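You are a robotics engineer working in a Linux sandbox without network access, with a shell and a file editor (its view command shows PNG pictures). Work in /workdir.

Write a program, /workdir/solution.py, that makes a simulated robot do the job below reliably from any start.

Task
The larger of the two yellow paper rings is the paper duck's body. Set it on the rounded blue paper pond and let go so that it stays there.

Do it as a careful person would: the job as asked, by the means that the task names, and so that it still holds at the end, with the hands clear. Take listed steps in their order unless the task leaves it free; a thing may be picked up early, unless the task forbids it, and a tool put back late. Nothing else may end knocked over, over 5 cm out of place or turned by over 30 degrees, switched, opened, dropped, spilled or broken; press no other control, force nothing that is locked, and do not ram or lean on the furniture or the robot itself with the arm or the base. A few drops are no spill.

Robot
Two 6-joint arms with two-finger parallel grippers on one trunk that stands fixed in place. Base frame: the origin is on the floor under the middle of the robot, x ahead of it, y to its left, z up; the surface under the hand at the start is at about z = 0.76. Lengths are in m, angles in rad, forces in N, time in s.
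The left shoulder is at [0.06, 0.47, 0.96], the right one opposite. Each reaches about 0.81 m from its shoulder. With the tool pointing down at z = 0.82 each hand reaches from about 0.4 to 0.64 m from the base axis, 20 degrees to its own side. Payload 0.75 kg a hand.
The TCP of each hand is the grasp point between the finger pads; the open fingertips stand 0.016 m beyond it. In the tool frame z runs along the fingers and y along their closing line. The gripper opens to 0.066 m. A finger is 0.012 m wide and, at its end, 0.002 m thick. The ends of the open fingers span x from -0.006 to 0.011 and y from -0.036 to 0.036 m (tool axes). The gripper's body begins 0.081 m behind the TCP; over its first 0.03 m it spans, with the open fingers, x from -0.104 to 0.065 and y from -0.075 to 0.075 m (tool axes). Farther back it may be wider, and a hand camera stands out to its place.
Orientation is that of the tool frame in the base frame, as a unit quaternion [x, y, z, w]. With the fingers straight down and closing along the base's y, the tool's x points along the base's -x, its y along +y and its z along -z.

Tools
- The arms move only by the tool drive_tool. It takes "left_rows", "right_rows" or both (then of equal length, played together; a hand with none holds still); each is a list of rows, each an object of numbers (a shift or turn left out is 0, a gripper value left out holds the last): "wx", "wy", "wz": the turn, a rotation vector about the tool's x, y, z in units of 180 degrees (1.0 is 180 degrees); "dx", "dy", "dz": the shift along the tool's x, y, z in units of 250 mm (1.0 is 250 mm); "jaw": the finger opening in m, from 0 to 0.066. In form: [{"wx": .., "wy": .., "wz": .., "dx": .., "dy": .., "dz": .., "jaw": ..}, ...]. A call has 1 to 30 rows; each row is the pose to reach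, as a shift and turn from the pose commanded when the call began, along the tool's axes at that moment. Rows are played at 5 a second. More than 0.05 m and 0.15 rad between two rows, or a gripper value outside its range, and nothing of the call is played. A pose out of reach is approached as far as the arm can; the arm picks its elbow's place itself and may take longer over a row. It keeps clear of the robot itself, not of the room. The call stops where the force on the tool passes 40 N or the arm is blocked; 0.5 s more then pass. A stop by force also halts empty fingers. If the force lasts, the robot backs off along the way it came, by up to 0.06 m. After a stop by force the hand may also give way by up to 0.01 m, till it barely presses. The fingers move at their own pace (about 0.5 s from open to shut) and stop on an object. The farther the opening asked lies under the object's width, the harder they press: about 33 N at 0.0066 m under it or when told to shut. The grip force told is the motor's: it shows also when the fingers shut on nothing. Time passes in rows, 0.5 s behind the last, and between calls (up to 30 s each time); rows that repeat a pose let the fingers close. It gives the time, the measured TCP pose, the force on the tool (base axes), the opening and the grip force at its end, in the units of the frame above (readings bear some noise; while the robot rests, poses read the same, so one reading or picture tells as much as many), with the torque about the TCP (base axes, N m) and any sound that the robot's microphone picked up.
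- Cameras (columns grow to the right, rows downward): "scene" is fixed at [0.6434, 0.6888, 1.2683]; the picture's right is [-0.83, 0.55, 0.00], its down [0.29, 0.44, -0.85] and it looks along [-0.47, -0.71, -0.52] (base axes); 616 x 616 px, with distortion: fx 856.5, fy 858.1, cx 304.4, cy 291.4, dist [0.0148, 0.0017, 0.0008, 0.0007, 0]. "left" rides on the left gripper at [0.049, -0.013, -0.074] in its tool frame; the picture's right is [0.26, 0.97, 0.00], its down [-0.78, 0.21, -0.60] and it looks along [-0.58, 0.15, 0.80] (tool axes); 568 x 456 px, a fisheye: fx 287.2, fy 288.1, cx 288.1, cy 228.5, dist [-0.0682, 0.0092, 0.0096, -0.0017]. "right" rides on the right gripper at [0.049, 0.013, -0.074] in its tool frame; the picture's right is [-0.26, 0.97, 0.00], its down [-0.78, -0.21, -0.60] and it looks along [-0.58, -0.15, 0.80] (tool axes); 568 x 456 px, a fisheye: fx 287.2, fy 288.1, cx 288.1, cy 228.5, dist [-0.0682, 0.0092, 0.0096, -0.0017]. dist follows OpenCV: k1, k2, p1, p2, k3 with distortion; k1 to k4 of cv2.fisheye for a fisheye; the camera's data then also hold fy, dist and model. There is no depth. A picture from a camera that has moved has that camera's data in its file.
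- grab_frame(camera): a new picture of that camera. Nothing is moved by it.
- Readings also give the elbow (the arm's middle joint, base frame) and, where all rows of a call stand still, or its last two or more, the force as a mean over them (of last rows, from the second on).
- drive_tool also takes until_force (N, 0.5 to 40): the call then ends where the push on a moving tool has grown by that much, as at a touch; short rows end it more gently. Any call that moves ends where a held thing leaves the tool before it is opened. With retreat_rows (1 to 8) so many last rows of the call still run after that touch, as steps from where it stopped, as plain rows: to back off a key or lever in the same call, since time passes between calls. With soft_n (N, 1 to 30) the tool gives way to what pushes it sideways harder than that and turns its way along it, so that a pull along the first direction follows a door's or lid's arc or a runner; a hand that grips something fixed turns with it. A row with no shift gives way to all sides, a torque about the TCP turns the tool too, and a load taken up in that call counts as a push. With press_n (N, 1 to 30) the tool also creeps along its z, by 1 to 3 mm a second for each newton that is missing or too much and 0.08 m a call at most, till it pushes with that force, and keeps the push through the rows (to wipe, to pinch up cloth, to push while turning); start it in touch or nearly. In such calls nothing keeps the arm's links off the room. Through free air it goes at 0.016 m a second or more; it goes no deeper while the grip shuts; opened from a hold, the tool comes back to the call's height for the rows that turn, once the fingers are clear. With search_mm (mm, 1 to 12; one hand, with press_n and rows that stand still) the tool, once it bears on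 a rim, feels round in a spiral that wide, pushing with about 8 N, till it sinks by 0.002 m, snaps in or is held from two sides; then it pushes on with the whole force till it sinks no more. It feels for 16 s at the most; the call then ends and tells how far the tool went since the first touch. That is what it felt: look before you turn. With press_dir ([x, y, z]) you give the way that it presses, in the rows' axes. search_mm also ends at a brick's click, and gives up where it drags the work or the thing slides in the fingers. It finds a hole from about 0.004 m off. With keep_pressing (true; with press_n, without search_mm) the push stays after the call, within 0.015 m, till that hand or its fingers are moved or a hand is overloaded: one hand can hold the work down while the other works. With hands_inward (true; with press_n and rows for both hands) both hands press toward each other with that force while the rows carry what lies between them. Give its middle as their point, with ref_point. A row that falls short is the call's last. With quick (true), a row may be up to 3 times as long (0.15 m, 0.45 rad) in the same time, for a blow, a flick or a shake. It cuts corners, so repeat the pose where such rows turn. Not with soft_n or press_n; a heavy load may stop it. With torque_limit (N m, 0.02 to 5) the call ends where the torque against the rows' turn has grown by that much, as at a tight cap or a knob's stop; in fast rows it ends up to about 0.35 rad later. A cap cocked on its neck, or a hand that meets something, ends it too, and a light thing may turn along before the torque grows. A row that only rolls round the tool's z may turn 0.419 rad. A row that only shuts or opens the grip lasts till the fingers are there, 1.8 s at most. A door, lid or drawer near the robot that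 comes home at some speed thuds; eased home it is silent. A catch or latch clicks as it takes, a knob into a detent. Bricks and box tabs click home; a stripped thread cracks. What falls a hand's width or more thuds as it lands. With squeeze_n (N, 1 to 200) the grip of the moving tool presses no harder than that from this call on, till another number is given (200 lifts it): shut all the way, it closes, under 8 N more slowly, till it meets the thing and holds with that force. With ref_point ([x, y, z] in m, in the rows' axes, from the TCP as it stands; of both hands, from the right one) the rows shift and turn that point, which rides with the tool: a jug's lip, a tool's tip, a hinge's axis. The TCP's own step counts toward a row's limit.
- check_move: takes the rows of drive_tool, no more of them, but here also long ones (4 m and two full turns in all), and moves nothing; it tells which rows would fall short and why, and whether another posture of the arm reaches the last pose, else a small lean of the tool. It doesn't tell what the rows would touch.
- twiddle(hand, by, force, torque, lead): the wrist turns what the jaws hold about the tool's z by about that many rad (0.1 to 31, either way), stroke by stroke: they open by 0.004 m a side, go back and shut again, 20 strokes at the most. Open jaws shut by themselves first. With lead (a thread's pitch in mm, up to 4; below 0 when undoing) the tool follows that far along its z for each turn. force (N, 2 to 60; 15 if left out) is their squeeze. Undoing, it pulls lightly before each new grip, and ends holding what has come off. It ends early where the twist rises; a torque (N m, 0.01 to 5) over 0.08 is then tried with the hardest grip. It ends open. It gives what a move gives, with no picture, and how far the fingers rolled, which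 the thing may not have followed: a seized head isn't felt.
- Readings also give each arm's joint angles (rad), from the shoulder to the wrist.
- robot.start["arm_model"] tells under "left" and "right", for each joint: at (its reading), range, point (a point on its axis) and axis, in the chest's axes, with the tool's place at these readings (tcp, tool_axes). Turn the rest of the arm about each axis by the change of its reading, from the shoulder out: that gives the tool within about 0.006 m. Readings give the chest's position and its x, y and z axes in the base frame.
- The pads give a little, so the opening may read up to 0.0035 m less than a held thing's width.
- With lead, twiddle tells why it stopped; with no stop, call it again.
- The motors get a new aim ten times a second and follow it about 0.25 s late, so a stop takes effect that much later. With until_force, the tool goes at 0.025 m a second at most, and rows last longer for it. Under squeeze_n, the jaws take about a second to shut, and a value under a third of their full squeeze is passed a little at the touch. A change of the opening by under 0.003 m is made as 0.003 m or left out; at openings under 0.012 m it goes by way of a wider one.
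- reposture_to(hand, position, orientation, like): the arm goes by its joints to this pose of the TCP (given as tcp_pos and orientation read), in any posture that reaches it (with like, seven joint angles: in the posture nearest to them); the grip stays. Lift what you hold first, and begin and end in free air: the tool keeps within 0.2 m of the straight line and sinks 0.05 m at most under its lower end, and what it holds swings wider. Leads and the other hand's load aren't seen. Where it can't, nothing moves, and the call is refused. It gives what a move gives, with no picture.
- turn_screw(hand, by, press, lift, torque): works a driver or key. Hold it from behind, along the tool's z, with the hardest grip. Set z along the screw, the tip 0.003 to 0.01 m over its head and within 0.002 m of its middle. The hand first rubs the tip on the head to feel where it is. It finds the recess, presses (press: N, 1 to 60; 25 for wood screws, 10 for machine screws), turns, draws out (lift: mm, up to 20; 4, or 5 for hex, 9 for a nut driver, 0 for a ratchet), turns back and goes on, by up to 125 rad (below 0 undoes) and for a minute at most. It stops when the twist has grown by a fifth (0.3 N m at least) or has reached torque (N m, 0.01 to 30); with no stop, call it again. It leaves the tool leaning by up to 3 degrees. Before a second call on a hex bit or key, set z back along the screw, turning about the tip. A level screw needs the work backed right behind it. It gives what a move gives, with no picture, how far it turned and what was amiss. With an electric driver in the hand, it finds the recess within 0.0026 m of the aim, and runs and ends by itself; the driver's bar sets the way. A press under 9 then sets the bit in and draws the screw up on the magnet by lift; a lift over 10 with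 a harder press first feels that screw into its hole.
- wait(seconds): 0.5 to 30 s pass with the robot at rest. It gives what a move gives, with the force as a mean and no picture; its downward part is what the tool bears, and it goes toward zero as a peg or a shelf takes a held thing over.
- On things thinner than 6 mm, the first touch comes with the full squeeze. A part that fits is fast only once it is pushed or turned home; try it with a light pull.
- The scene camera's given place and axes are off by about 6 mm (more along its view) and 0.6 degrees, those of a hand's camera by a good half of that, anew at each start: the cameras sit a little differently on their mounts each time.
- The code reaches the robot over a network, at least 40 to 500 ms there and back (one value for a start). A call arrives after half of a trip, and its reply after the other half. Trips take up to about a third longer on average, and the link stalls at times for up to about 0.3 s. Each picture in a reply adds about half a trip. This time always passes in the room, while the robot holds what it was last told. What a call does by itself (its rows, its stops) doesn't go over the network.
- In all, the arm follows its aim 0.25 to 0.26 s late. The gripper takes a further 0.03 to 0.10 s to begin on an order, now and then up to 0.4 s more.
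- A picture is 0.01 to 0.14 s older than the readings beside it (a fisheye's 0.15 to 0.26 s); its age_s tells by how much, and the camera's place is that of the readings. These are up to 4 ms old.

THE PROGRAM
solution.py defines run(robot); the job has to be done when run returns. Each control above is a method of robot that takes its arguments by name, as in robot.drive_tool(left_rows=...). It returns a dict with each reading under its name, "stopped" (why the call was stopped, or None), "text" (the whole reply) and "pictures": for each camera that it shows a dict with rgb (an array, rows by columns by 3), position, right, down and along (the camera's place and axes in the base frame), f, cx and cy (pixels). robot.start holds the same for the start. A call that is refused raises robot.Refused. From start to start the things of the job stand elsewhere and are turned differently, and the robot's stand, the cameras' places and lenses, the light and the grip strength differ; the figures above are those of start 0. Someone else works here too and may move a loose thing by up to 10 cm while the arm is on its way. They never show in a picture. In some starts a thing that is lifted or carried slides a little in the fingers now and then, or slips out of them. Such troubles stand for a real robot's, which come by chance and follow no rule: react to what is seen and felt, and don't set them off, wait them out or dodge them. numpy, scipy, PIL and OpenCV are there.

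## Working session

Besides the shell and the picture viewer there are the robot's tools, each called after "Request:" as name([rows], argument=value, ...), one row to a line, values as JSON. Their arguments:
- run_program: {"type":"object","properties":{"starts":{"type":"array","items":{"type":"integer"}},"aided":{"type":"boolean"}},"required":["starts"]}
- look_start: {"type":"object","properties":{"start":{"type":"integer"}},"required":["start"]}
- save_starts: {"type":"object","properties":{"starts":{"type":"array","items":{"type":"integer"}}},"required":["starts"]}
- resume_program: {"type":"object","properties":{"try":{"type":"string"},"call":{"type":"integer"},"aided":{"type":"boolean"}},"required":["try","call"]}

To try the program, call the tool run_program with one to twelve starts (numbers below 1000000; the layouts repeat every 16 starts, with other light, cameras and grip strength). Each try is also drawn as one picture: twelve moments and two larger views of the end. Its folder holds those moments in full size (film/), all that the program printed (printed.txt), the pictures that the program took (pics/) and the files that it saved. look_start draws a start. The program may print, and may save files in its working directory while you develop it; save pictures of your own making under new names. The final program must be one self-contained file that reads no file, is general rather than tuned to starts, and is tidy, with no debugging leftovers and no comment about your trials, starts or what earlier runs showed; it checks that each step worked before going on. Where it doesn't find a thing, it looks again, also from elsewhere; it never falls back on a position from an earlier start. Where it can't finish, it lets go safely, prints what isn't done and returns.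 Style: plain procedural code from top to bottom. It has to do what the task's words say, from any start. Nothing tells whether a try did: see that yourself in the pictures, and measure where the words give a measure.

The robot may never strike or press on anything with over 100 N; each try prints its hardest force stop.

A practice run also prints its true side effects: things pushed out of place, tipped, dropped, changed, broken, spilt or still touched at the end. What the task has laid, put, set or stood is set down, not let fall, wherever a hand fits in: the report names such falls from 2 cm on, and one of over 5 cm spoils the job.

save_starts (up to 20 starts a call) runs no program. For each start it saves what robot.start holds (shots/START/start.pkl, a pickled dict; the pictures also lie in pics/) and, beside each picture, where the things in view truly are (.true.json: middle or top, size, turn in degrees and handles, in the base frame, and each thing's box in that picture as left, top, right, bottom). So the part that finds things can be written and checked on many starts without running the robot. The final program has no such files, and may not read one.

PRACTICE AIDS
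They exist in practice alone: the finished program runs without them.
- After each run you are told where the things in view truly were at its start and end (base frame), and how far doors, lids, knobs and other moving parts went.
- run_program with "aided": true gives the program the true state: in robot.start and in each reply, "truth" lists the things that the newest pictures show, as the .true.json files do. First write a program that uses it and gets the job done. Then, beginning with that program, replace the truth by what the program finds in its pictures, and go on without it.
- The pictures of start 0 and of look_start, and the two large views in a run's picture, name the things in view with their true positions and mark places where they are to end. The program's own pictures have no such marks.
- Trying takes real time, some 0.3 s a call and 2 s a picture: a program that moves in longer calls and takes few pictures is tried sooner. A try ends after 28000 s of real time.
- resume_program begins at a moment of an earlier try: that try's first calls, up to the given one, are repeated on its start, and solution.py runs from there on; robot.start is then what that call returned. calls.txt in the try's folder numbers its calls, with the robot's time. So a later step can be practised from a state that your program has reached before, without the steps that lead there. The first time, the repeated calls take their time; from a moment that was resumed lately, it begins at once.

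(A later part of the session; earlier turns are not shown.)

View /workdir/pics/m_scene.png

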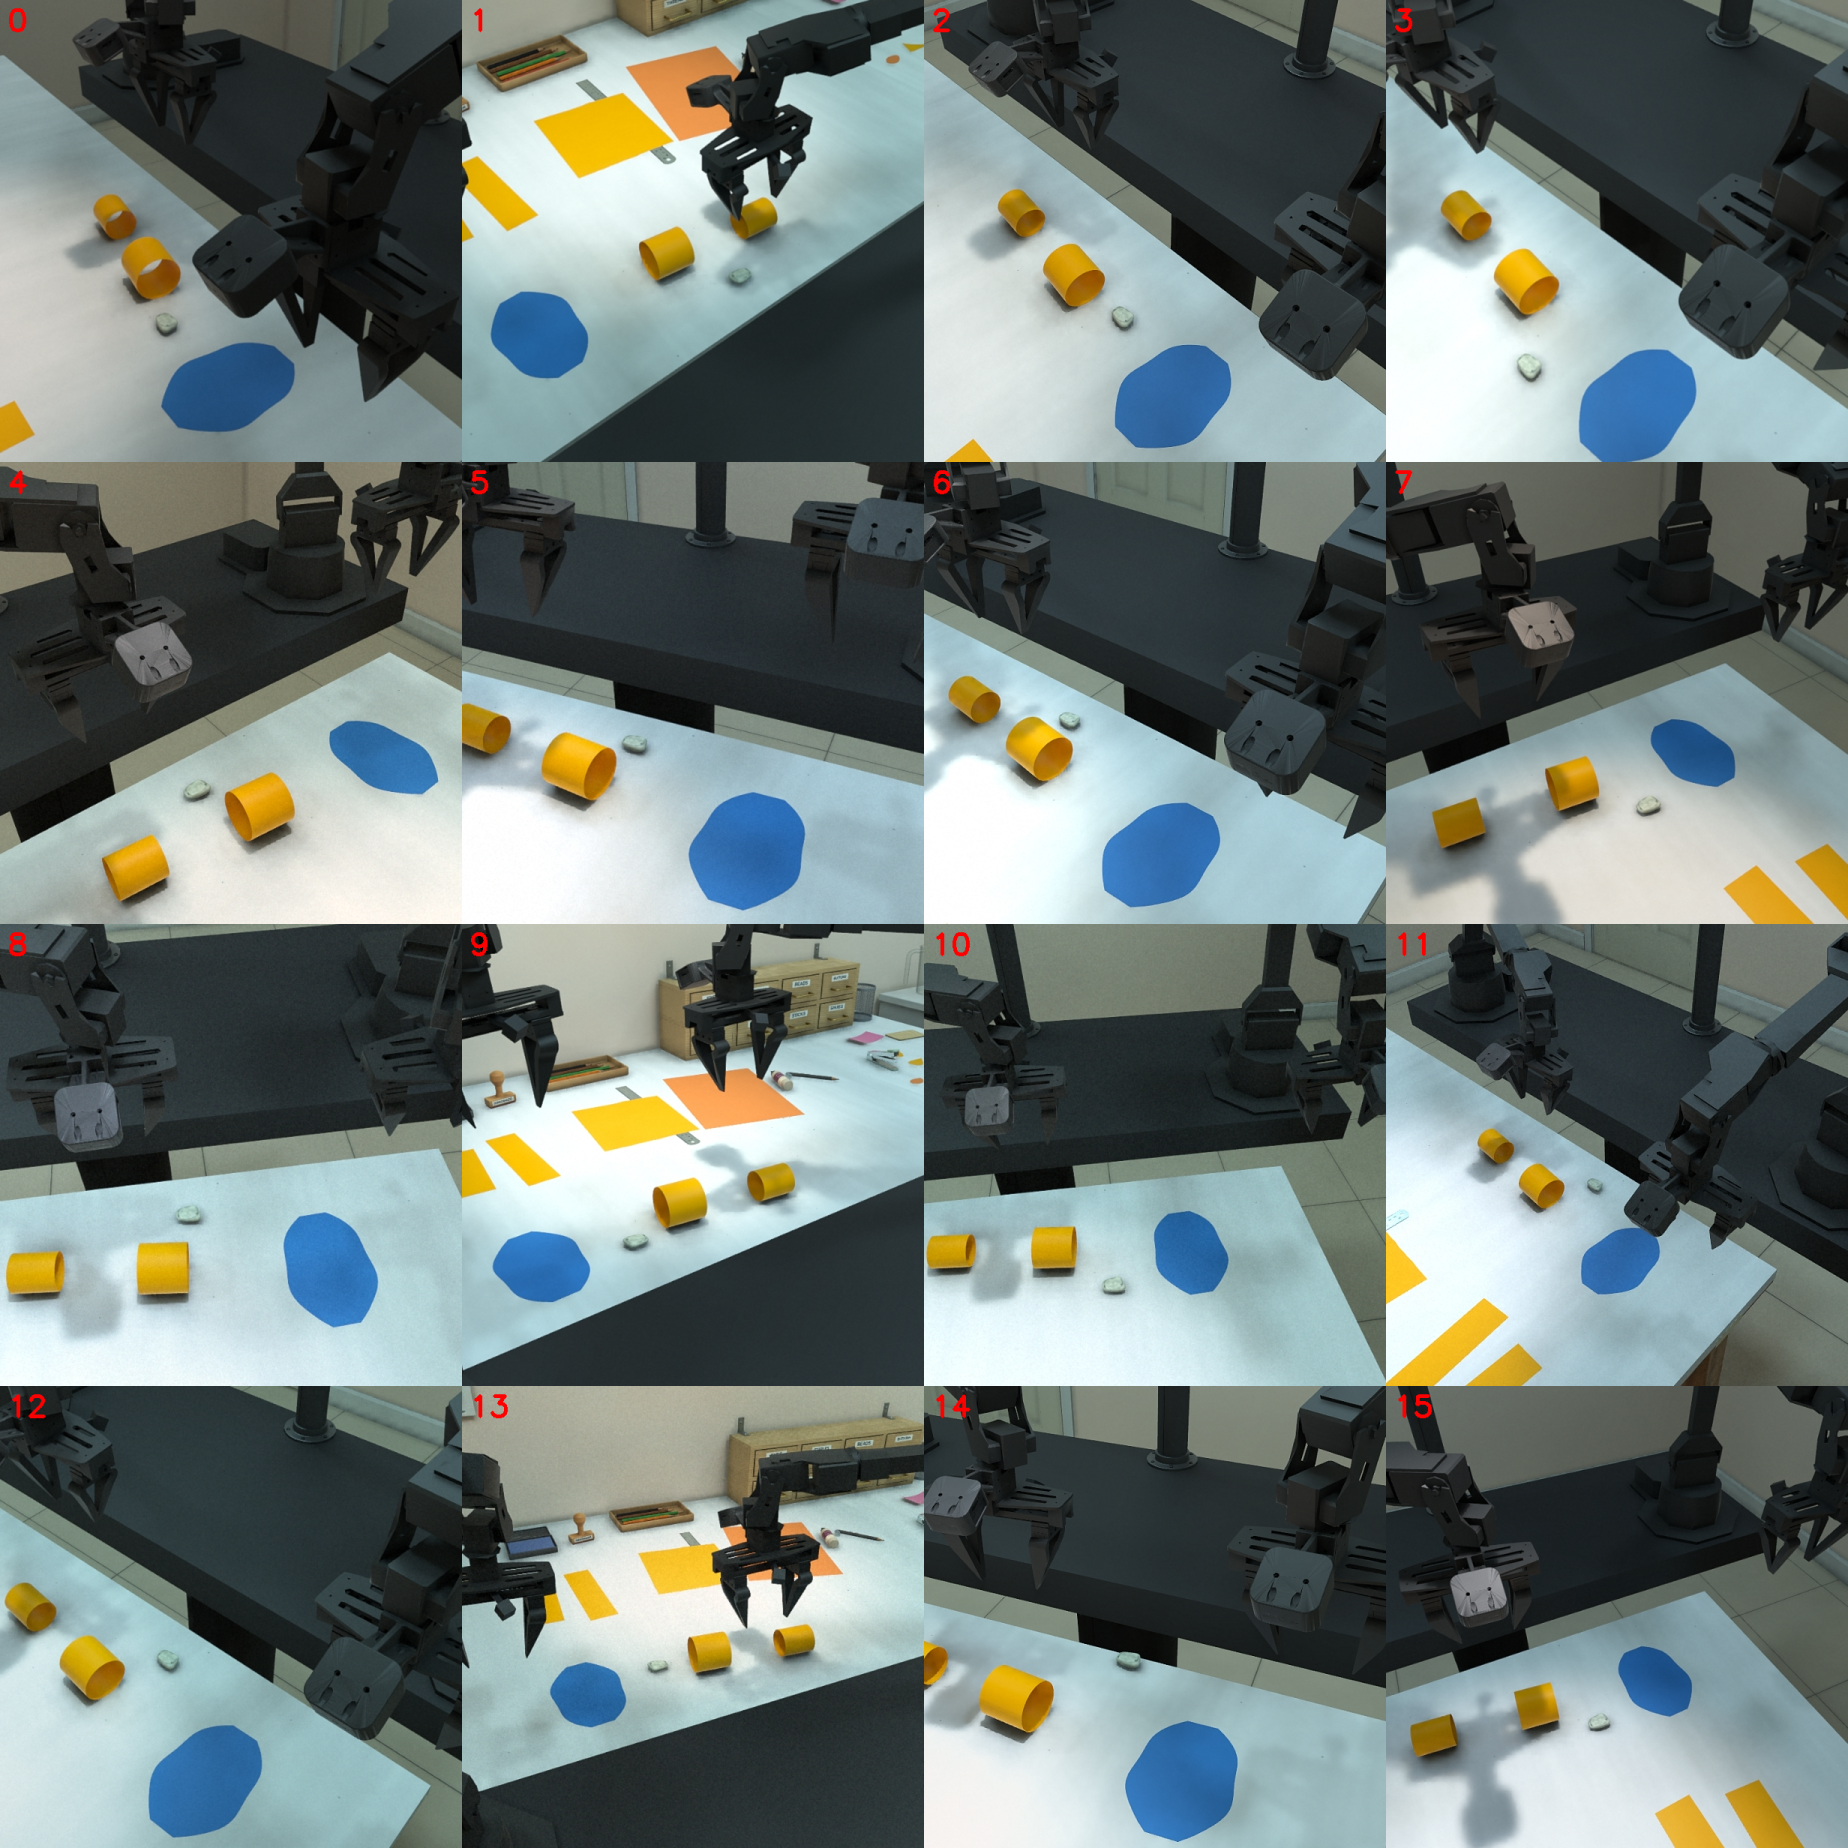

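View /workdir/pics/m_right.png

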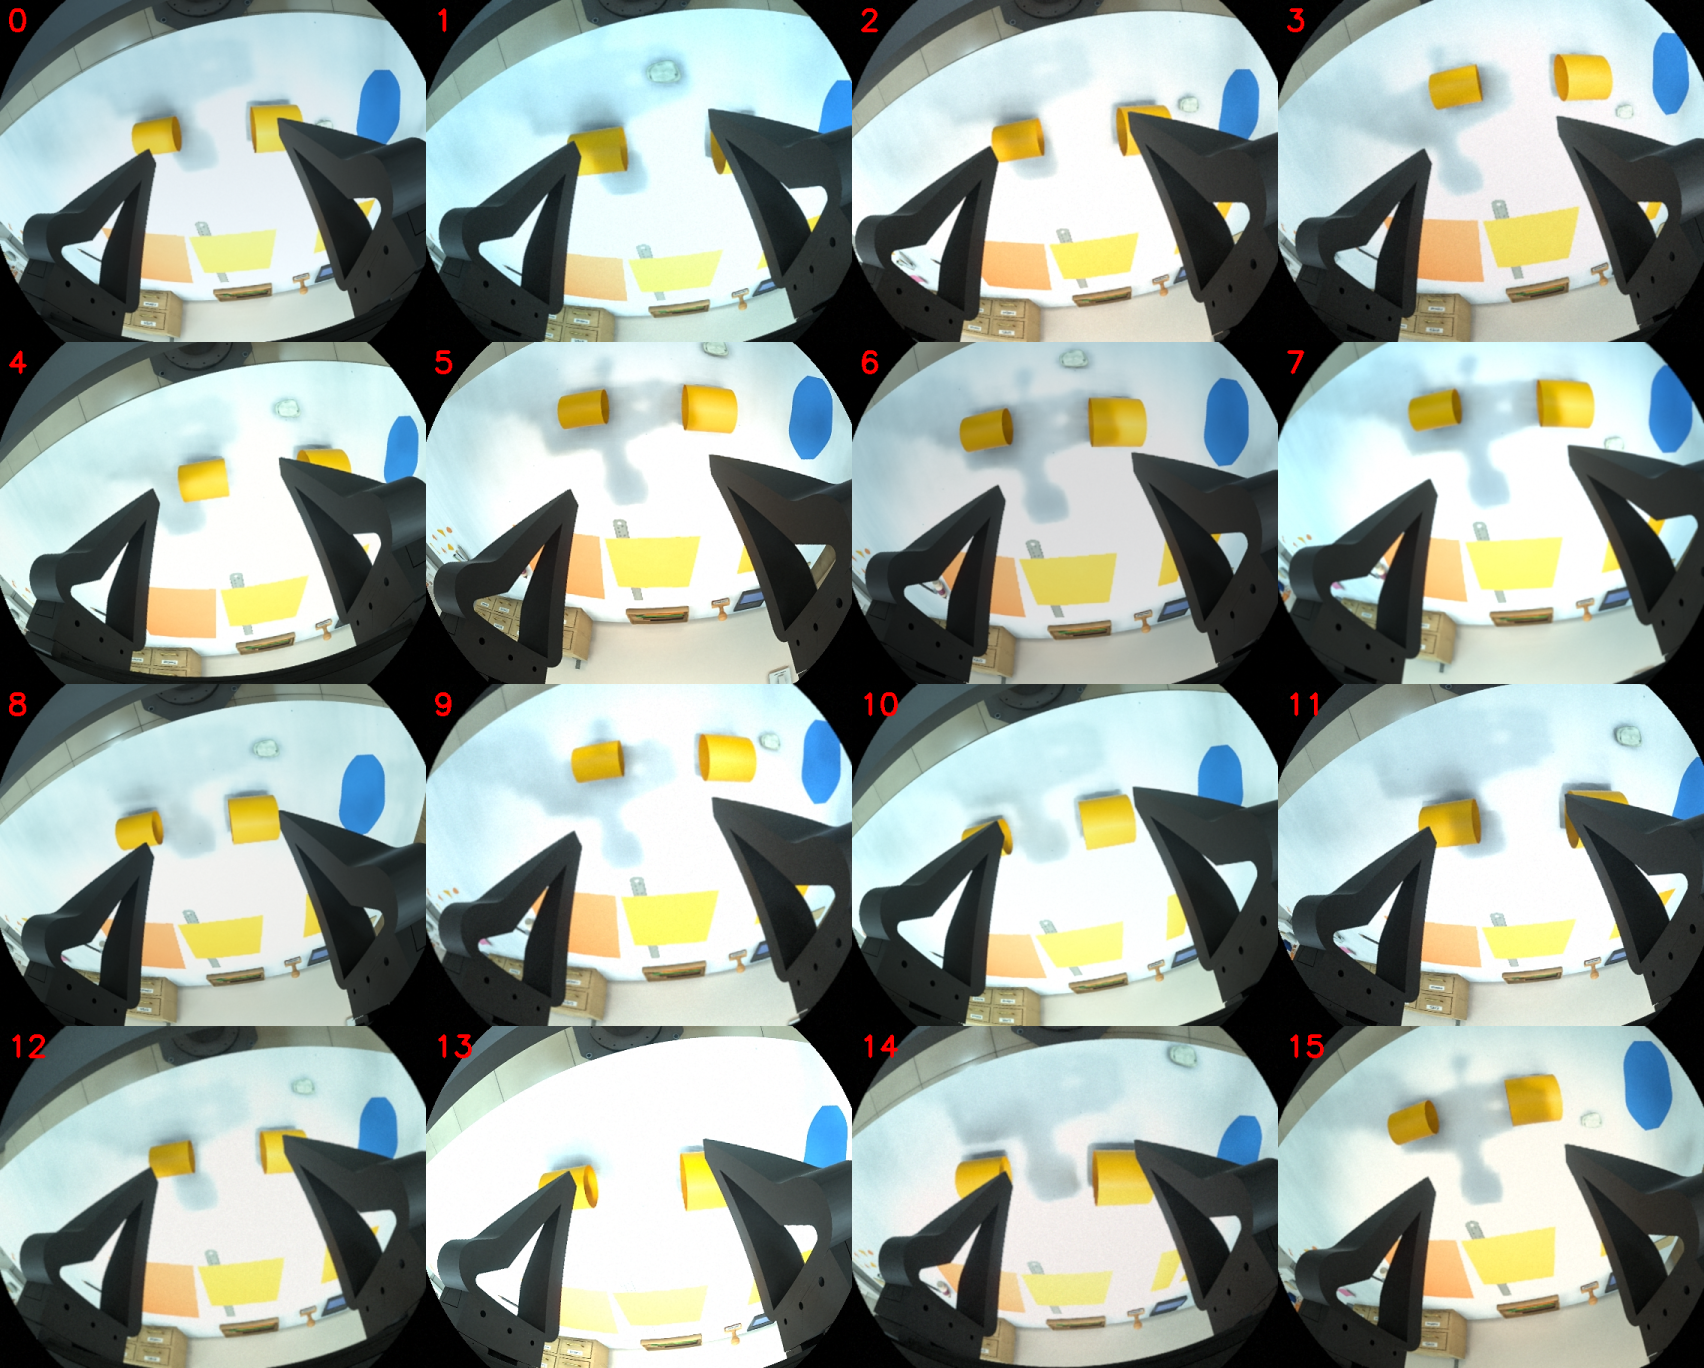

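View /workdir/pics/m_left.png

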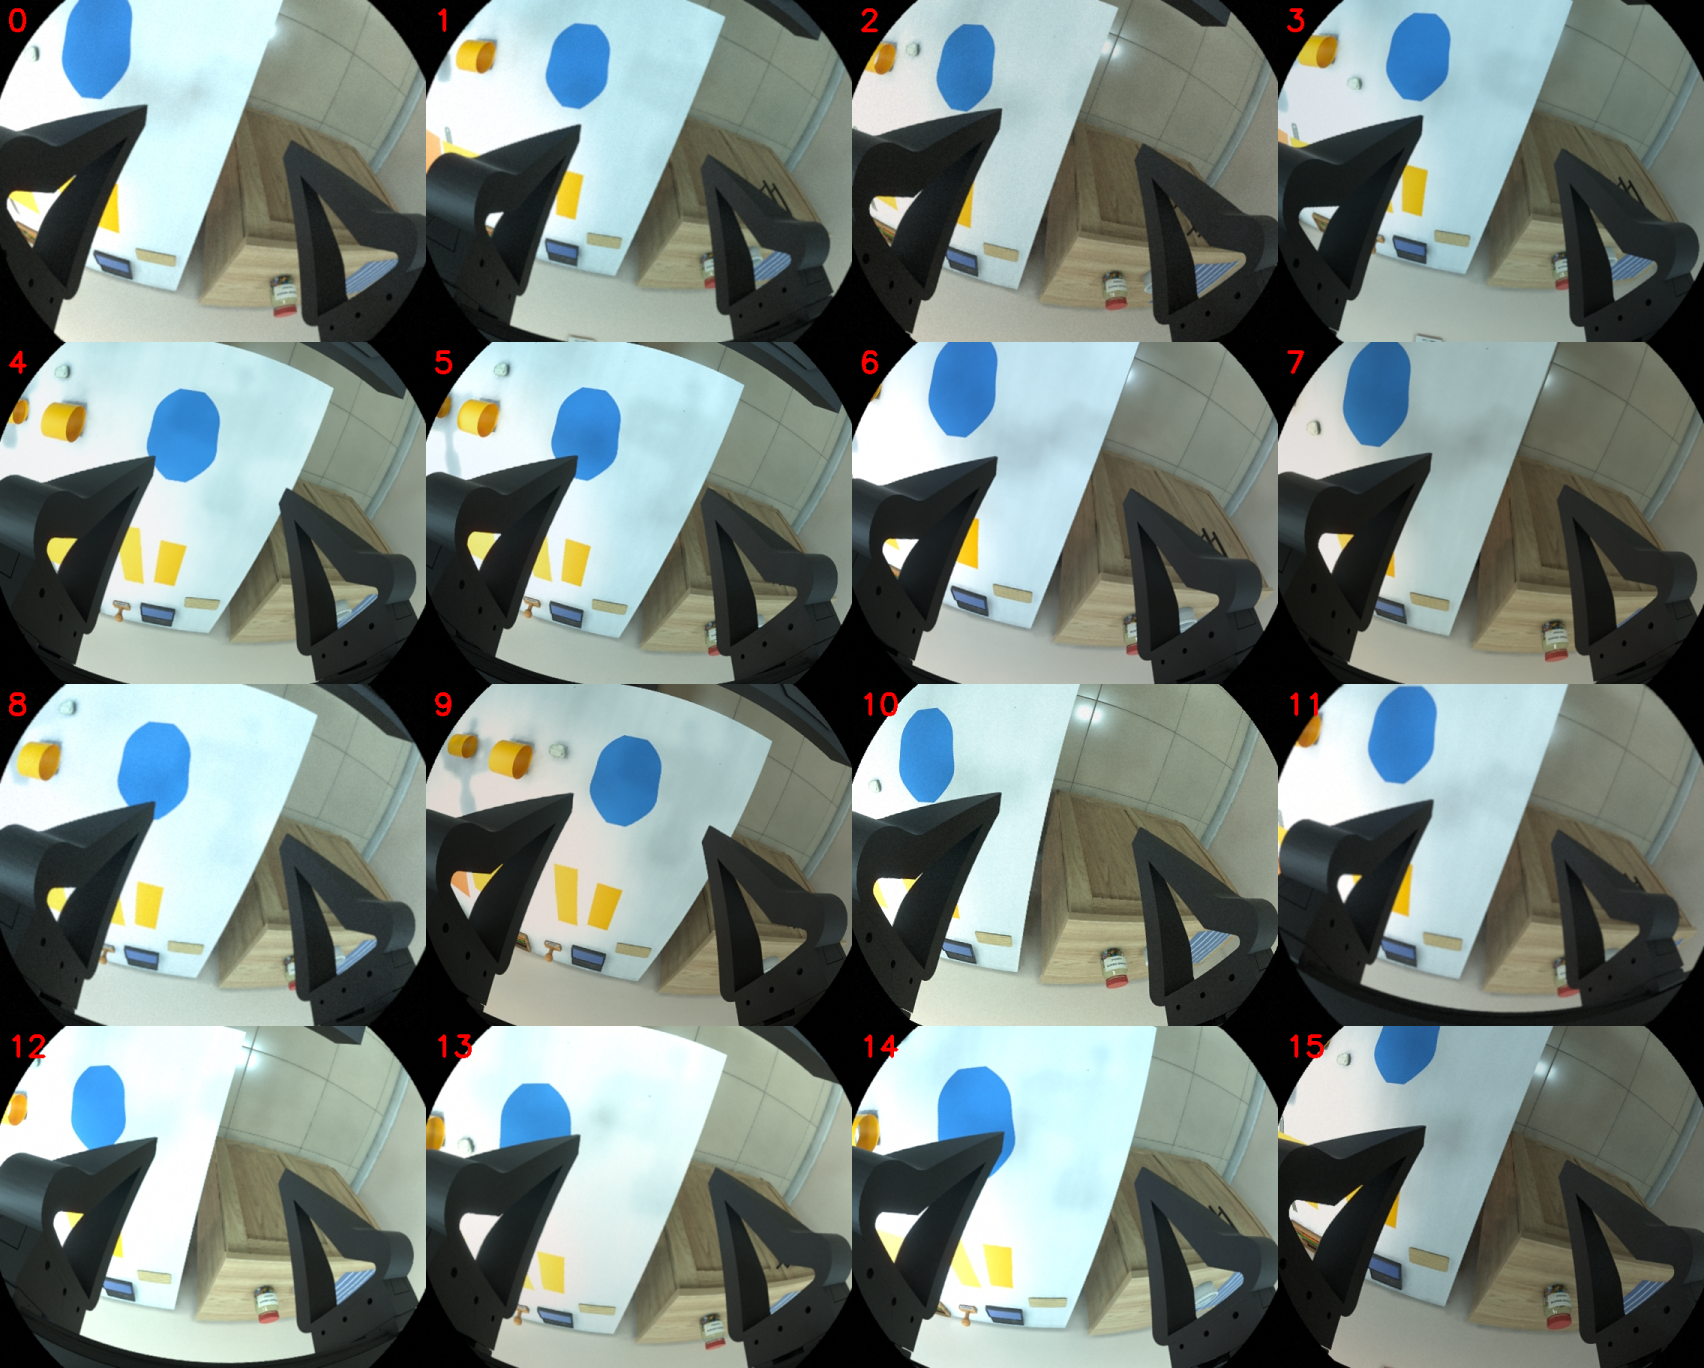

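```bash
cd /workdir; cat > tr.py <<'E'
import json,pickle,numpy as np,glob
def truth(s):
    T={}
    for f in glob.glob(f'shots/{s}/pics/*.true.json'):
        for t in json.load(open(f))['things']: T[t['name']]=t
    return T
if __name__=='__main__':
  for s in range(16):
    d=pickle.load(open(f'shots/{s}/start.pkl','rb'))
    T=truth(s)
    print(s,'L',d['left_tcp_pos'],'R',d['right_tcp_pos'],'cam',d['pictures']['scene']['position'], d['chest position'])
    for n,t in T.items():
        if 'corners' in t:
            c=np.array(t['corners']); e1=c[1]-c[0]; e2=c[2]-c[1]
            oc=np.array(t['own_corners']); ax=oc[2]-oc[1]
            print('   ',n,t['centre'],t['top_z'],'dims',np.round([np.linalg.norm(e1[:2]),np.linalg.norm(e2[:2])],3),'axis',round(np.degrees(np.arctan2(ax[1],ax[0]))), np.round(np.linalg.norm(ax),3))
        else: print('   ',n,{k:v for k,v in t.items() if k not in('name','box')})
E
python3 tr.py
```

```text
0 L [0.3845, 0.4313, 0.9308] R [0.2888, 0.0094, 0.9474] cam [0.6434 0.6888 1.2683] [0.0001, 0.0, 0.9601]
    large paper ring [0.363, 0.07, 0.786] 0.818 dims [0.059 0.056] axis 84 0.056
    blue paper pond [0.375, 0.27, 0.76] 0.76 dims [0.054 0.132] axis 92 0.087
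    small paper ring [0.343, -0.08, 0.78] 0.806 dims [0.046 0.055] axis 85 0.054
    eraser {'centre': [0.386, 0.15, 0.766], 'size': [0.033, 0.023, 0.011], 'yaw': -90.0, 'tilt': 0, 'foot_top_z': [0.76, 0.771]}
    short paper strip [0.67, 0.285, 0.76] 0.76 dims [0.157 0.055] axis 87 0.055
    long paper strip [0.67, 0.195, 0.76] 0.76 dims [0.055 0.197] axis 93 0.055
1 L [0.3539, 0.3724, 1.0238] R [0.2884, -0.018, 0.8963] cam [-0.1208  0.4304  1.4321] [-0.0001, 0.0001, 0.96]
    large paper ring [0.363, 0.07, 0.786] 0.818 dims [0.059 0.057] axis 84 0.056
    blue paper pond [0.375, 0.27, 0.76] 0.76 dims [0.054 0.132] axis 92 0.087
    eraser {'centre': [0.28, 0.002, 0.766], 'size': [0.033, 0.023, 0.011], 'yaw': -90.0, 'tilt': 0, 'foot_top_z': [0.76, 0.771]}
    small paper ring [0.343, -0.08, 0.78] 0.806 dims [0.046 0.054] axis 85 0.055
    short paper strip [0.67, 0.285, 0.76] 0.76 dims [0.157 0.054] axis 88 0.055
    yellow paper sheet [0.698, -0.037, 0.76] 0.761 dims [0.195 0.19 ] axis -5 0.19
    steel ruler {'centre': [0.708, -0.089, 0.76], 'size': [0.322, 0.026, 0.001], 'yaw': 177.0, 'tilt': 0, 'foot_top_z': [0.76, 0.761]}
    long paper strip [0.67, 0.195, 0.76] 0.76 dims [0.054 0.197] axis 93 0.054
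2 L [0.3489, 0.4382, 1.0074] R [0.2889, -0.0182, 0.9382] cam [0.6504 0.5326 1.4011] [0.0001, 0.0, 0.96]
    large paper ring [0.363, 0.07, 0.786] 0.818 dims [0.059 0.057] axis 84 0.056
    blue paper pond [0.375, 0.27, 0.76] 0.76 dims [0.054 0.132] axis 92 0.087
    small paper ring [0.343, -0.08, 0.78] 0.806 dims [0.046 0.054] axis 85 0.055
    eraser {'centre': [0.349, 0.15, 0.766], 'size': [0.033, 0.023, 0.011], 'yaw': -90.0, 'tilt': 0, 'foot_top_z': [0.76, 0.771]}
    short paper strip [0.67, 0.285, 0.76] 0.76 dims [0.157 0.054] axis 88 0.055
3 L [0.3587, 0.4414, 1.0144] R [0.3532, 0.008, 0.9573] cam [0.6362 0.5372 1.4176] [0.0, 0.0001, 0.96]
    large paper ring [0.363, 0.12, 0.786] 0.818 dims [0.059 0.056] axis 84 0.056
    blue paper pond [0.375, 0.32, 0.76] 0.76 dims [0.054 0.132] axis 92 0.087
    small paper ring [0.343, -0.03, 0.78] 0.806 dims [0.046 0.055] axis 85 0.054
    eraser {'centre': [0.43, 0.2, 0.766], 'size': [0.033, 0.023, 0.011], 'yaw': -90.0, 'tilt': 0, 'foot_top_z': [0.76, 0.771]}
    yellow paper sheet [0.698, 0.013, 0.76] 0.761 dims [0.195 0.19 ] axis -5 0.19
    steel ruler {'centre': [0.708, -0.039, 0.76], 'size': [0.322, 0.026, 0.001], 'yaw': 177.0, 'tilt': 0, 'foot_top_z': [0.76, 0.761]}
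    short paper strip [0.67, 0.335, 0.76] 0.76 dims [0.157 0.055] axis 87 0.055
    long paper strip [0.67, 0.245, 0.76] 0.76 dims [0.055 0.197] axis 93 0.055
4 L [0.3259, 0.3545, 0.9941] R [0.2892, -0.0026, 0.9355] cam [ 0.6997 -0.1668  1.29  ] [-0.0001, 0.0001, 0.96]
    large paper ring [0.363, 0.12, 0.786] 0.818 dims [0.059 0.057] axis 84 0.056
    blue paper pond [0.375, 0.32, 0.76] 0.76 dims [0.054 0.132] axis 92 0.087
    small paper ring [0.343, -0.03, 0.78] 0.806 dims [0.046 0.054] axis 85 0.055
    eraser {'centre': [0.28, 0.089, 0.766], 'size': [0.033, 0.023, 0.011], 'yaw': -90.0, 'tilt': 0, 'foot_top_z': [0.76, 0.771]}
    short paper strip [0.67, 0.335, 0.76] 0.76 dims [0.157 0.054] axis 88 0.055
    long paper strip [0.67, 0.245, 0.76] 0.76 dims [0.054 0.197] axis 93 0.054
    yellow paper sheet [0.698, 0.013, 0.76] 0.761 dims [0.195 0.19 ] axis -5 0.19
5 L [0.3275, 0.3538, 0.9894] R [0.3536, -0.004, 0.9767] cam [0.8038 0.3903 1.2487] [0.0001, -0.0001, 0.9598]
    large paper ring [0.363, 0.07, 0.786] 0.818 dims [0.059 0.057] axis 84 0.056
    blue paper pond [0.375, 0.27, 0.76] 0.76 dims [0.054 0.132] axis 92 0.087
    small paper ring [0.343, -0.08, 0.78] 0.806 dims [0.046 0.054] axis 85 0.055
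    eraser {'centre': [0.28, 0.094, 0.766], 'size': [0.033, 0.023, 0.011], 'yaw': -90.0, 'tilt': 0, 'foot_top_z': [0.76, 0.771]}
    yellow paper sheet [0.698, -0.037, 0.76] 0.761 dims [0.195 0.19 ] axis -5 0.19
    short paper strip [0.67, 0.285, 0.76] 0.76 dims [0.157 0.054] axis 88 0.055
    steel ruler {'centre': [0.708, -0.089, 0.76], 'size': [0.322, 0.026, 0.001], 'yaw': 177.0, 'tilt': 0, 'foot_top_z': [0.76, 0.761]}
    long paper strip [0.67, 0.195, 0.76] 0.76 dims [0.054 0.197] axis 93 0.054
6 L [0.3896, 0.4266, 0.9438] R [0.3535, 0.0094, 0.9549] cam [0.7399 0.5537 1.3069] [-0.0001, -0.0001, 0.96]
    large paper ring [0.363, 0.07, 0.786] 0.818 dims [0.059 0.057] axis 84 0.056
    blue paper pond [0.375, 0.27, 0.76] 0.76 dims [0.054 0.132] axis 92 0.087
    small paper ring [0.343, -0.08, 0.78] 0.806 dims [0.046 0.054] axis 85 0.055
    eraser {'centre': [0.28, 0.037, 0.766], 'size': [0.033, 0.023, 0.011], 'yaw': -90.0, 'tilt': 0, 'foot_top_z': [0.76, 0.771]}
    short paper strip [0.67, 0.285, 0.76] 0.76 dims [0.157 0.054] axis 88 0.055
    yellow paper sheet [0.698, -0.037, 0.76] 0.761 dims [0.195 0.19 ] axis -5 0.19
    long paper strip [0.67, 0.195, 0.76] 0.76 dims [0.054 0.197] axis 93 0.054
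    steel ruler {'centre': [0.708, -0.089, 0.76], 'size': [0.322, 0.026, 0.001], 'yaw': 177.0, 'tilt': 0, 'foot_top_z': [0.76, 0.761]}
7 L [0.3796, 0.4356, 0.9356] R [0.3534, 0.0041, 0.9646] cam [ 0.7744 -0.1097  1.3026] [-0.0002, -0.0, 0.96]
    large paper ring [0.363, 0.07, 0.786] 0.818 dims [0.059 0.057] axis 84 0.056
    blue paper pond [0.375, 0.27, 0.76] 0.76 dims [0.054 0.132] axis 92 0.087
    small paper ring [0.343, -0.08, 0.78] 0.806 dims [0.046 0.054] axis 85 0.055
    eraser {'centre': [0.431, 0.15, 0.766], 'size': [0.033, 0.023, 0.011], 'yaw': -90.0, 'tilt': 0, 'foot_top_z': [0.76, 0.771]}
    short paper strip [0.67, 0.285, 0.76] 0.76 dims [0.157 0.054] axis 88 0.055
    yellow paper sheet [0.698, -0.037, 0.76] 0.761 dims [0.195 0.19 ] axis -5 0.19
    long paper strip [0.67, 0.195, 0.76] 0.76 dims [0.054 0.197] axis 93 0.054
    steel ruler {'centre': [0.708, -0.089, 0.76], 'size': [0.322, 0.026, 0.001], 'yaw': 177.0, 'tilt': 0, 'foot_top_z': [0.76, 0.761]}
8 L [0.3357, 0.3459, 0.9787] R [0.2875, 0.0271, 0.9565] cam [0.6865 0.1032 1.4344] [0.0001, 0.0001, 0.9599]
    large paper ring [0.363, 0.07, 0.786] 0.818 dims [0.059 0.057] axis 84 0.056
    blue paper pond [0.375, 0.27, 0.76] 0.76 dims [0.054 0.132] axis 92 0.087
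    eraser {'centre': [0.28, 0.106, 0.766], 'size': [0.033, 0.023, 0.011], 'yaw': -90.0, 'tilt': 0, 'foot_top_z': [0.76, 0.771]}
    small paper ring [0.343, -0.08, 0.78] 0.806 dims [0.046 0.054] axis 85 0.055
    short paper strip [0.67, 0.285, 0.76] 0.76 dims [0.157 0.054] axis 88 0.055
    long paper strip [0.67, 0.195, 0.76] 0.76 dims [0.054 0.197] axis 93 0.054
9 L [0.3305, 0.3064, 1.0062] R [0.3531, -0.0211, 0.964] cam [-0.2399  0.4479  1.2346] [-0.0001, -0.0, 0.9598]
    large paper ring [0.363, 0.07, 0.786] 0.818 dims [0.059 0.057] axis 84 0.056
    blue paper pond [0.375, 0.27, 0.76] 0.76 dims [0.054 0.132] axis 92 0.087
    small paper ring [0.343, -0.08, 0.78] 0.806 dims [0.046 0.054] axis 85 0.055
    eraser {'centre': [0.344, 0.15, 0.766], 'size': [0.033, 0.023, 0.011], 'yaw': -90.0, 'tilt': 0, 'foot_top_z': [0.76, 0.771]}
    yellow paper sheet [0.698, -0.037, 0.76] 0.761 dims [0.195 0.19 ] axis -5 0.19
    steel ruler {'centre': [0.708, -0.089, 0.76], 'size': [0.322, 0.026, 0.001], 'yaw': 177.0, 'tilt': 0, 'foot_top_z': [0.76, 0.761]}
    short paper strip [0.67, 0.285, 0.76] 0.76 dims [0.157 0.054] axis 88 0.055
    long paper strip [0.67, 0.195, 0.76] 0.76 dims [0.054 0.197] axis 93 0.054
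10 L [0.3491, 0.4607, 0.9713] R [0.287, 0.0347, 0.9331] cam [0.8103 0.1472 1.3797] [-0.0001, 0.0002, 0.9599]
    large paper ring [0.363, 0.07, 0.786] 0.818 dims [0.059 0.057] axis 84 0.056
    blue paper pond [0.375, 0.27, 0.76] 0.76 dims [0.054 0.132] axis 92 0.087
    small paper ring [0.343, -0.08, 0.78] 0.806 dims [0.046 0.054] axis 85 0.055
    eraser {'centre': [0.423, 0.15, 0.766], 'size': [0.033, 0.023, 0.011], 'yaw': -90.0, 'tilt': 0, 'foot_top_z': [0.76, 0.771]}
    short paper strip [0.67, 0.285, 0.76] 0.76 dims [0.157 0.054] axis 88 0.055
11 L [0.396, 0.4134, 0.9633] R [0.2876, -0.0188, 0.8971] cam [0.882  0.712  1.6009] [0.0001, -0.0, 0.9599]
    large paper ring [0.363, 0.07, 0.786] 0.818 dims [0.059 0.057] axis 84 0.056
    blue paper pond [0.375, 0.27, 0.76] 0.76 dims [0.054 0.132] axis 92 0.087
    small paper ring [0.343, -0.08, 0.78] 0.806 dims [0.046 0.054] axis 85 0.055
    eraser {'centre': [0.28, 0.122, 0.766], 'size': [0.033, 0.023, 0.011], 'yaw': -90.0, 'tilt': 0, 'foot_top_z': [0.76, 0.771]}
    short paper strip [0.67, 0.285, 0.76] 0.76 dims [0.157 0.054] axis 88 0.055
    long paper strip [0.67, 0.195, 0.76] 0.76 dims [0.054 0.197] axis 93 0.054
    yellow paper sheet [0.698, -0.037, 0.76] 0.761 dims [0.195 0.19 ] axis -5 0.19
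    steel ruler {'centre': [0.708, -0.089, 0.76], 'size': [0.322, 0.026, 0.001], 'yaw': 177.0, 'tilt': 0, 'foot_top_z': [0.76, 0.761]}
12 L [0.3249, 0.4413, 0.993] R [0.2899, 0.0058, 0.9737] cam [0.6402 0.5267 1.4271] [-0.0, -0.0, 0.9599]
    large paper ring [0.363, 0.07, 0.786] 0.818 dims [0.059 0.056] axis 84 0.056
    blue paper pond [0.375, 0.27, 0.76] 0.76 dims [0.054 0.132] axis 92 0.087
    small paper ring [0.343, -0.08, 0.78] 0.806 dims [0.046 0.055] axis 85 0.054
    eraser {'centre': [0.28, 0.12, 0.766], 'size': [0.033, 0.023, 0.011], 'yaw': -90.0, 'tilt': 0, 'foot_top_z': [0.76, 0.771]}
    short paper strip [0.67, 0.285, 0.76] 0.76 dims [0.157 0.055] axis 87 0.055
13 L [0.3085, 0.3821, 0.9221] R [0.2882, 0.0232, 0.8958] cam [-0.2716  0.3778  1.3202] [0.0, 0.0, 0.9603]
    large paper ring [0.363, 0.07, 0.786] 0.818 dims [0.059 0.057] axis 84 0.056
    blue paper pond [0.375, 0.27, 0.76] 0.76 dims [0.054 0.132] axis 92 0.087
    small paper ring [0.343, -0.08, 0.78] 0.806 dims [0.046 0.054] axis 85 0.055
    eraser {'centre': [0.388, 0.15, 0.766], 'size': [0.033, 0.023, 0.011], 'yaw': -90.0, 'tilt': 0, 'foot_top_z': [0.76, 0.771]}
    short paper strip [0.67, 0.285, 0.76] 0.76 dims [0.157 0.054] axis 88 0.055
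    yellow paper sheet [0.698, -0.037, 0.76] 0.761 dims [0.195 0.19 ] axis -5 0.19
    long paper strip [0.67, 0.195, 0.76] 0.76 dims [0.054 0.197] axis 93 0.054
14 L [0.3342, 0.3188, 0.9326] R [0.2869, -0.0348, 0.8974] cam [0.7854 0.3358 1.2849] [0.0, 0.0001, 0.9601]
    large paper ring [0.363, 0.02, 0.786] 0.818 dims [0.059 0.057] axis 84 0.056
    blue paper pond [0.375, 0.22, 0.76] 0.76 dims [0.054 0.132] axis 92 0.087
    small paper ring [0.343, -0.13, 0.78] 0.806 dims [0.046 0.054] axis 85 0.055
    eraser {'centre': [0.234, 0.1, 0.766], 'size': [0.033, 0.023, 0.011], 'yaw': -90.0, 'tilt': 0, 'foot_top_z': [0.76, 0.771]}
    short paper strip [0.67, 0.235, 0.76] 0.76 dims [0.157 0.054] axis 87 0.055
    long paper strip [0.67, 0.145, 0.76] 0.76 dims [0.054 0.197] axis 93 0.054
    yellow paper sheet [0.698, -0.087, 0.76] 0.761 dims [0.195 0.19 ] axis -5 0.19
15 L [0.4359, 0.3915, 0.9971] R [0.3527, -0.0252, 0.9701] cam [ 0.7886 -0.0523  1.3821] [-0.0001, 0.0001, 0.9598]
    large paper ring [0.363, 0.02, 0.786] 0.818 dims [0.059 0.057] axis 84 0.056
    blue paper pond [0.375, 0.22, 0.76] 0.76 dims [0.054 0.132] axis 92 0.087
    small paper ring [0.343, -0.13, 0.78] 0.806 dims [0.046 0.054] axis 85 0.055
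    eraser {'centre': [0.415, 0.1, 0.766], 'size': [0.033, 0.023, 0.011], 'yaw': -90.0, 'tilt': 0, 'foot_top_z': [0.76, 0.771]}
    short paper strip [0.67, 0.235, 0.76] 0.76 dims [0.157 0.054] axis 87 0.055
    yellow paper sheet [0.698, -0.087, 0.76] 0.761 dims [0.195 0.19 ] axis -5 0.19
    long paper strip [0.67, 0.145, 0.76] 0.76 dims [0.054 0.197] axis 93 0.054
    steel ruler {'centre': [0.708, -0.139, 0.76], 'size': [0.322, 0.026, 0.001], 'yaw': 177.0, 'tilt': 0, 'foot_top_z': [0.76, 0.761]}
    jar lid {'centre': [0.77, 0.65, 0.894], 'size': [0.054, 0.054, 0.015], 'yaw': -80.0, 'tilt': 0, 'foot_top_z': [0.886, 0.901]}
```

```bash
cd /workdir; cat > solution.py <<'E'
import pickle
import numpy as np
from scipy.spatial.transform import Rotation as Rot

LOG = []
def down(yaw):
    # tool -x points along azimuth yaw
    return Rot.from_euler('z', yaw) * Rot.from_quat([0, 1, 0, 0])

def run(robot):
    st = {'r': robot.start}
    cmd = {h: [np.array(robot.start[h + '_tcp_pos']), Rot.from_quat(robot.start[h + '_orientation'])] for h in ('left', 'right')}
    def log(tag, r):
        LOG.append((tag, r)); st['r'] = r
        pickle.dump(LOG, open('log.pkl', 'wb'))
    def move(h, p, R, jaw=None, step=0.025, hold=1, tag=''):
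        p0, R0 = cmd[h]
        d = R0.inv().apply(np.array(p) - p0); w = (R0.inv() * R).as_rotvec()
        n = int(max(1, np.ceil(np.linalg.norm(d) / step), np.ceil(np.linalg.norm(w) / 0.12)))
        rows = []
        for i in list(range(1, n + 1)) + [n] * hold:
            a = i / n
            row = dict(zip(('dx', 'dy', 'dz', 'wx', 'wy', 'wz'), [float(x) for x in np.r_[a * d / 0.25, a * w / np.pi]]))
            if jaw is not None: row['jaw'] = jaw
            rows.append(row)
        r = robot.drive_tool(**{h + '_rows': rows})
        cmd[h] = [np.array(p, float), R]
        log(tag, r)
        pm = np.array(r[h + '_tcp_pos']); Rm = Rot.from_quat(r[h + '_orientation'])
        print(tag, h, 't', r['clock'], 'cmd', np.round(p, 4), 'err', np.round((pm - p) * 1000, 1), 'rot', np.round(np.degrees((Rm * R.inv()).as_rotvec()), 1), 'w', r[h + '_width'], r[h + '_grasp_force'], 'F', r[h + '_ft_force'], r['stopped'], list(r['pictures']))
        return r
    def look(tag):
        for c in ('left', 'scene'):
            r = robot.grab_frame(camera=c); log(tag + '_' + c, r)
        for t in r.get('truth', []):
            if t['name'] == 'large paper ring': print('   ', t)
    T = {t['name']: t for t in robot.start['truth']}
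    c = np.array(T['large paper ring']['centre']); g = np.array(T['blue paper pond']['centre'])
    r = move('right', [0.33, -0.3, 0.98], down(0), tag='park')
    print(r['text'])
    yaw = np.radians(-96)
    R = down(yaw)
    move('left', [c[0], c[1] + 0.04, 0.93], R, tag='over'); look('over')
    move('left', [c[0], c[1], 0.88], R, tag='h88'); look('h88')
    move('left', [c[0], c[1], 0.85], R, tag='h85'); look('h85')
    e = np.array(st['r']['left_tcp_pos']) - cmd['left'][0] if 'left_tcp_pos' in st['r'] else np.zeros(3)
    print(e)
    move('left', np.array([c[0], c[1], 0.825]) - e, R, step=0.01, tag='h825'); look('h825')
    move('left', np.array([c[0], c[1], 0.793]) - e, R, step=0.01, tag='h793'); look('h793')
    move('left', cmd['left'][0], R, jaw=0.048, hold=3, tag='shut'); look('shut')
    move('left', cmd['left'][0] + [0, 0, 0.035], R, step=0.01, tag='lift'); look('lift')
    move('left', np.array([g[0], g[1], 0.828]) - e, R, step=0.015, tag='carry'); look('carry')
    move('left', np.array([g[0], g[1], 0.793]) - e, R, step=0.007, tag='lower'); look('lower')
    move('left', cmd['left'][0], R, jaw=0.066, hold=3, tag='open'); look('open')
    move('left', cmd['left'][0] + [0, 0, 0.1], R, step=0.01, tag='up'); look('up')
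E
```

```text
(no output)
```

Request:
run_program(starts=[0], aided=true)

```text
start 0: the program ran to its end; ended at 37 s after 34 calls; force stops 0; side effects: none; picture: runs/002_start0/film.png
truly, at the start (base frame, m): large paper ring middle [0.363, 0.07, 0.786], its own corners [[0.368, 0.041, 0.762], [0.355, 0.043, 0.76], [0.361, 0.099, 0.76], [0.375, 0.097, 0.762]], 33% lying open; blue paper pond middle [0.375, 0.27, 0.76], its own corners [[0.32, 0.23, 0.76], [0.423, 0.228, 0.76], [0.42, 0.315, 0.76], [0.317, 0.306, 0.76]], 100% lying open; small paper ring middle [0.343, -0.08, 0.78], its own corners [[0.349, -0.108, 0.762], [0.336, -0.106, 0.76], [0.341, -0.052, 0.76], [0.354, -0.053, 0.762]], 33% lying open; eraser middle [0.386, 0.15, 0.766], turned -90.0 degrees; short paper strip middle [0.67, 0.285, 0.76], its own corners [[0.59, 0.262, 0.76], [0.747, 0.253, 0.76], [0.75, 0.308, 0.76], [0.593, 0.317, 0.76]], 100% lying open; long paper strip middle [0.67, 0.195, 0.76], its own corners [[0.573, 0.162, 0.76], [0.77, 0.173, 0.76], [0.767, 0.228, 0.76], [0.57, 0.217, 0.76]], 100% lying open
truly, at the end (base frame, m): large paper ring middle [0.376, 0.271, 0.786], its own corners [[0.382, 0.242, 0.762], [0.368, 0.243, 0.76], [0.374, 0.299, 0.76], [0.388, 0.298, 0.762]], 33% lying open; blue paper pond middle [0.375, 0.27, 0.76], its own corners [[0.32, 0.23, 0.76], [0.423, 0.228, 0.76], [0.42, 0.315, 0.76], [0.317, 0.306, 0.76]], 100% lying open; eraser middle [0.386, 0.15, 0.766], turned -90.0 degrees; small paper ring middle [0.343, -0.08, 0.78], its own corners [[0.349, -0.108, 0.762], [0.336, -0.106, 0.76], [0.341, -0.052, 0.76], [0.354, -0.053, 0.762]], 33% lying open; short paper strip middle [0.67, 0.285, 0.76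], its own corners [[0.59, 0.262, 0.76], [0.747, 0.253, 0.76], [0.75, 0.308, 0.76], [0.593, 0.317, 0.76]], 100% lying open; long paper strip middle [0.67, 0.195, 0.76], its own corners [[0.573, 0.162, 0.76], [0.77, 0.173, 0.76], [0.767, 0.228, 0.76], [0.57, 0.217, 0.76]], 100% lying open; glue bottle middle [0.686, -0.399, 0.772], turned -107.0 degrees; orange paper sheet middle [0.7, -0.267, 0.76], its own corners [[0.588, -0.129, 0.76], [0.537, -0.332, 0.76], [0.812, -0.406, 0.76], [0.861, -0.199, 0.76]], 100% lying open
2, 1.1, 4.7] None []
    {'name': 'large paper ring', 'centre': [0.363, 0.071, 0.788], 'corners': [[0.391, 0.096, 0.789], [0.341, 0.102, 0.792], [0.337, 0.045, 0.786], [0.384, 0.04, 0.79]], 'top_z': 0.825, 'own_corners': [[0.369, 0.041, 0.762], [0.355, 0.043, 0.76], [0.361, 0.099, 0.76], [0.375, 0.097, 0.761]], 'lies_open': 0.28}
lift left t 21.5 cmd [0.363 0.07  0.828] err [ -2.7   7.5 -21.8] rot [ 2.5  1.2 -0. ] w 0.048 0.1 F [0.5, 0.0, -8.8] None []
    {'name': 'large paper ring', 'centre': [0.359, 0.077, 0.798], 'corners': [[0.386, 0.103, 0.799], [0.337, 0.108, 0.804], [0.332, 0.052, 0.804], [0.378, 0.047, 0.8]], 'top_z': 0.835, 'own_corners': [[0.363, 0.048, 0.77], [0.35, 0.05, 0.768], [0.356, 0.106, 0.768], [0.37, 0.105, 0.77]], 'lies_open': 0.28}
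carry left t 26.2 cmd [0.375 0.27  0.828] err [-1.3  0.9 -9. ] rot [ 1.3  1.  -0. ] w 0.048 0.0 F [12.7, -9.0, -5.9] None []
    {'name': 'large paper ring', 'centre': [0.373, 0.273, 0.812], 'corners': [[0.4, 0.298, 0.813], [0.351, 0.304, 0.817], [0.346, 0.248, 0.817], [0.393, 0.242, 0.813]], 'top_z': 0.849, 'own_corners': [[0.378, 0.244, 0.784], [0.364, 0.245, 0.781], [0.371, 0.301, 0.781], [0.384, 0.3, 0.784]], 'lies_open': 0.28}
lower left t 28.9 cmd [0.375 0.27  0.793] err [ 3.6 -0.5  5.1] rot [-0.  -0.8 -0. ] w 0.048 0.2 F [2.0, -1.9, 6.5] None []
    {'name': 'large paper ring', 'centre': [0.378, 0.272, 0.791], 'corners': [[0.405, 0.297, 0.792], [0.356, 0.302, 0.794], [0.351, 0.246, 0.796], [0.398, 0.241, 0.794]], 'top_z': 0.828, 'own_corners': [[0.384, 0.242, 0.763], [0.37, 0.243, 0.761], [0.377, 0.299, 0.76], [0.39, 0.298, 0.763]], 'lies_open': 0.28}
open left t 31.9 cmd [0.375 0.27  0.793] err [ 3.3 -0.3  4.7] rot [-0.  -0.8 -0. ] w 0.0659 0.1 F [0.7, -0.5, 0.8] None []
    {'name': 'large paper ring', 'centre': [0.376, 0.271, 0.786], 'corners': [[0.408, 0.296, 0.788], [0.35, 0.302, 0.79], [0.344, 0.246, 0.79], [0.402, 0.239, 0.788]], 'top_z': 0.818, 'own_corners': [[0.382, 0.241, 0.762], [0.368, 0.243, 0.76], [0.374, 0.299, 0.76], [0.388, 0.298, 0.762]], 'lies_open': 0.33}
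up left t 35.7 cmd [0.375 0.27  0.893] err [ -2.8   4.1 -11.5] rot [1.3 1.2 0.2] w 0.0659 0.1 F [1.7, 0.1, -9.2] None []
    {'name': 'large paper ring', 'centre': [0.376, 0.271, 0.786], 'corners': [[0.408, 0.296, 0.788], [0.35, 0.302, 0.79], [0.344, 0.246, 0.79], [0.402, 0.239, 0.788]], 'top_z': 0.818, 'own_corners': [[0.382, 0.242, 0.762], [0.368, 0.243, 0.76], [0.374, 0.299, 0.76], [0.388, 0.298, 0.762]], 'lies_open': 0.33}
```

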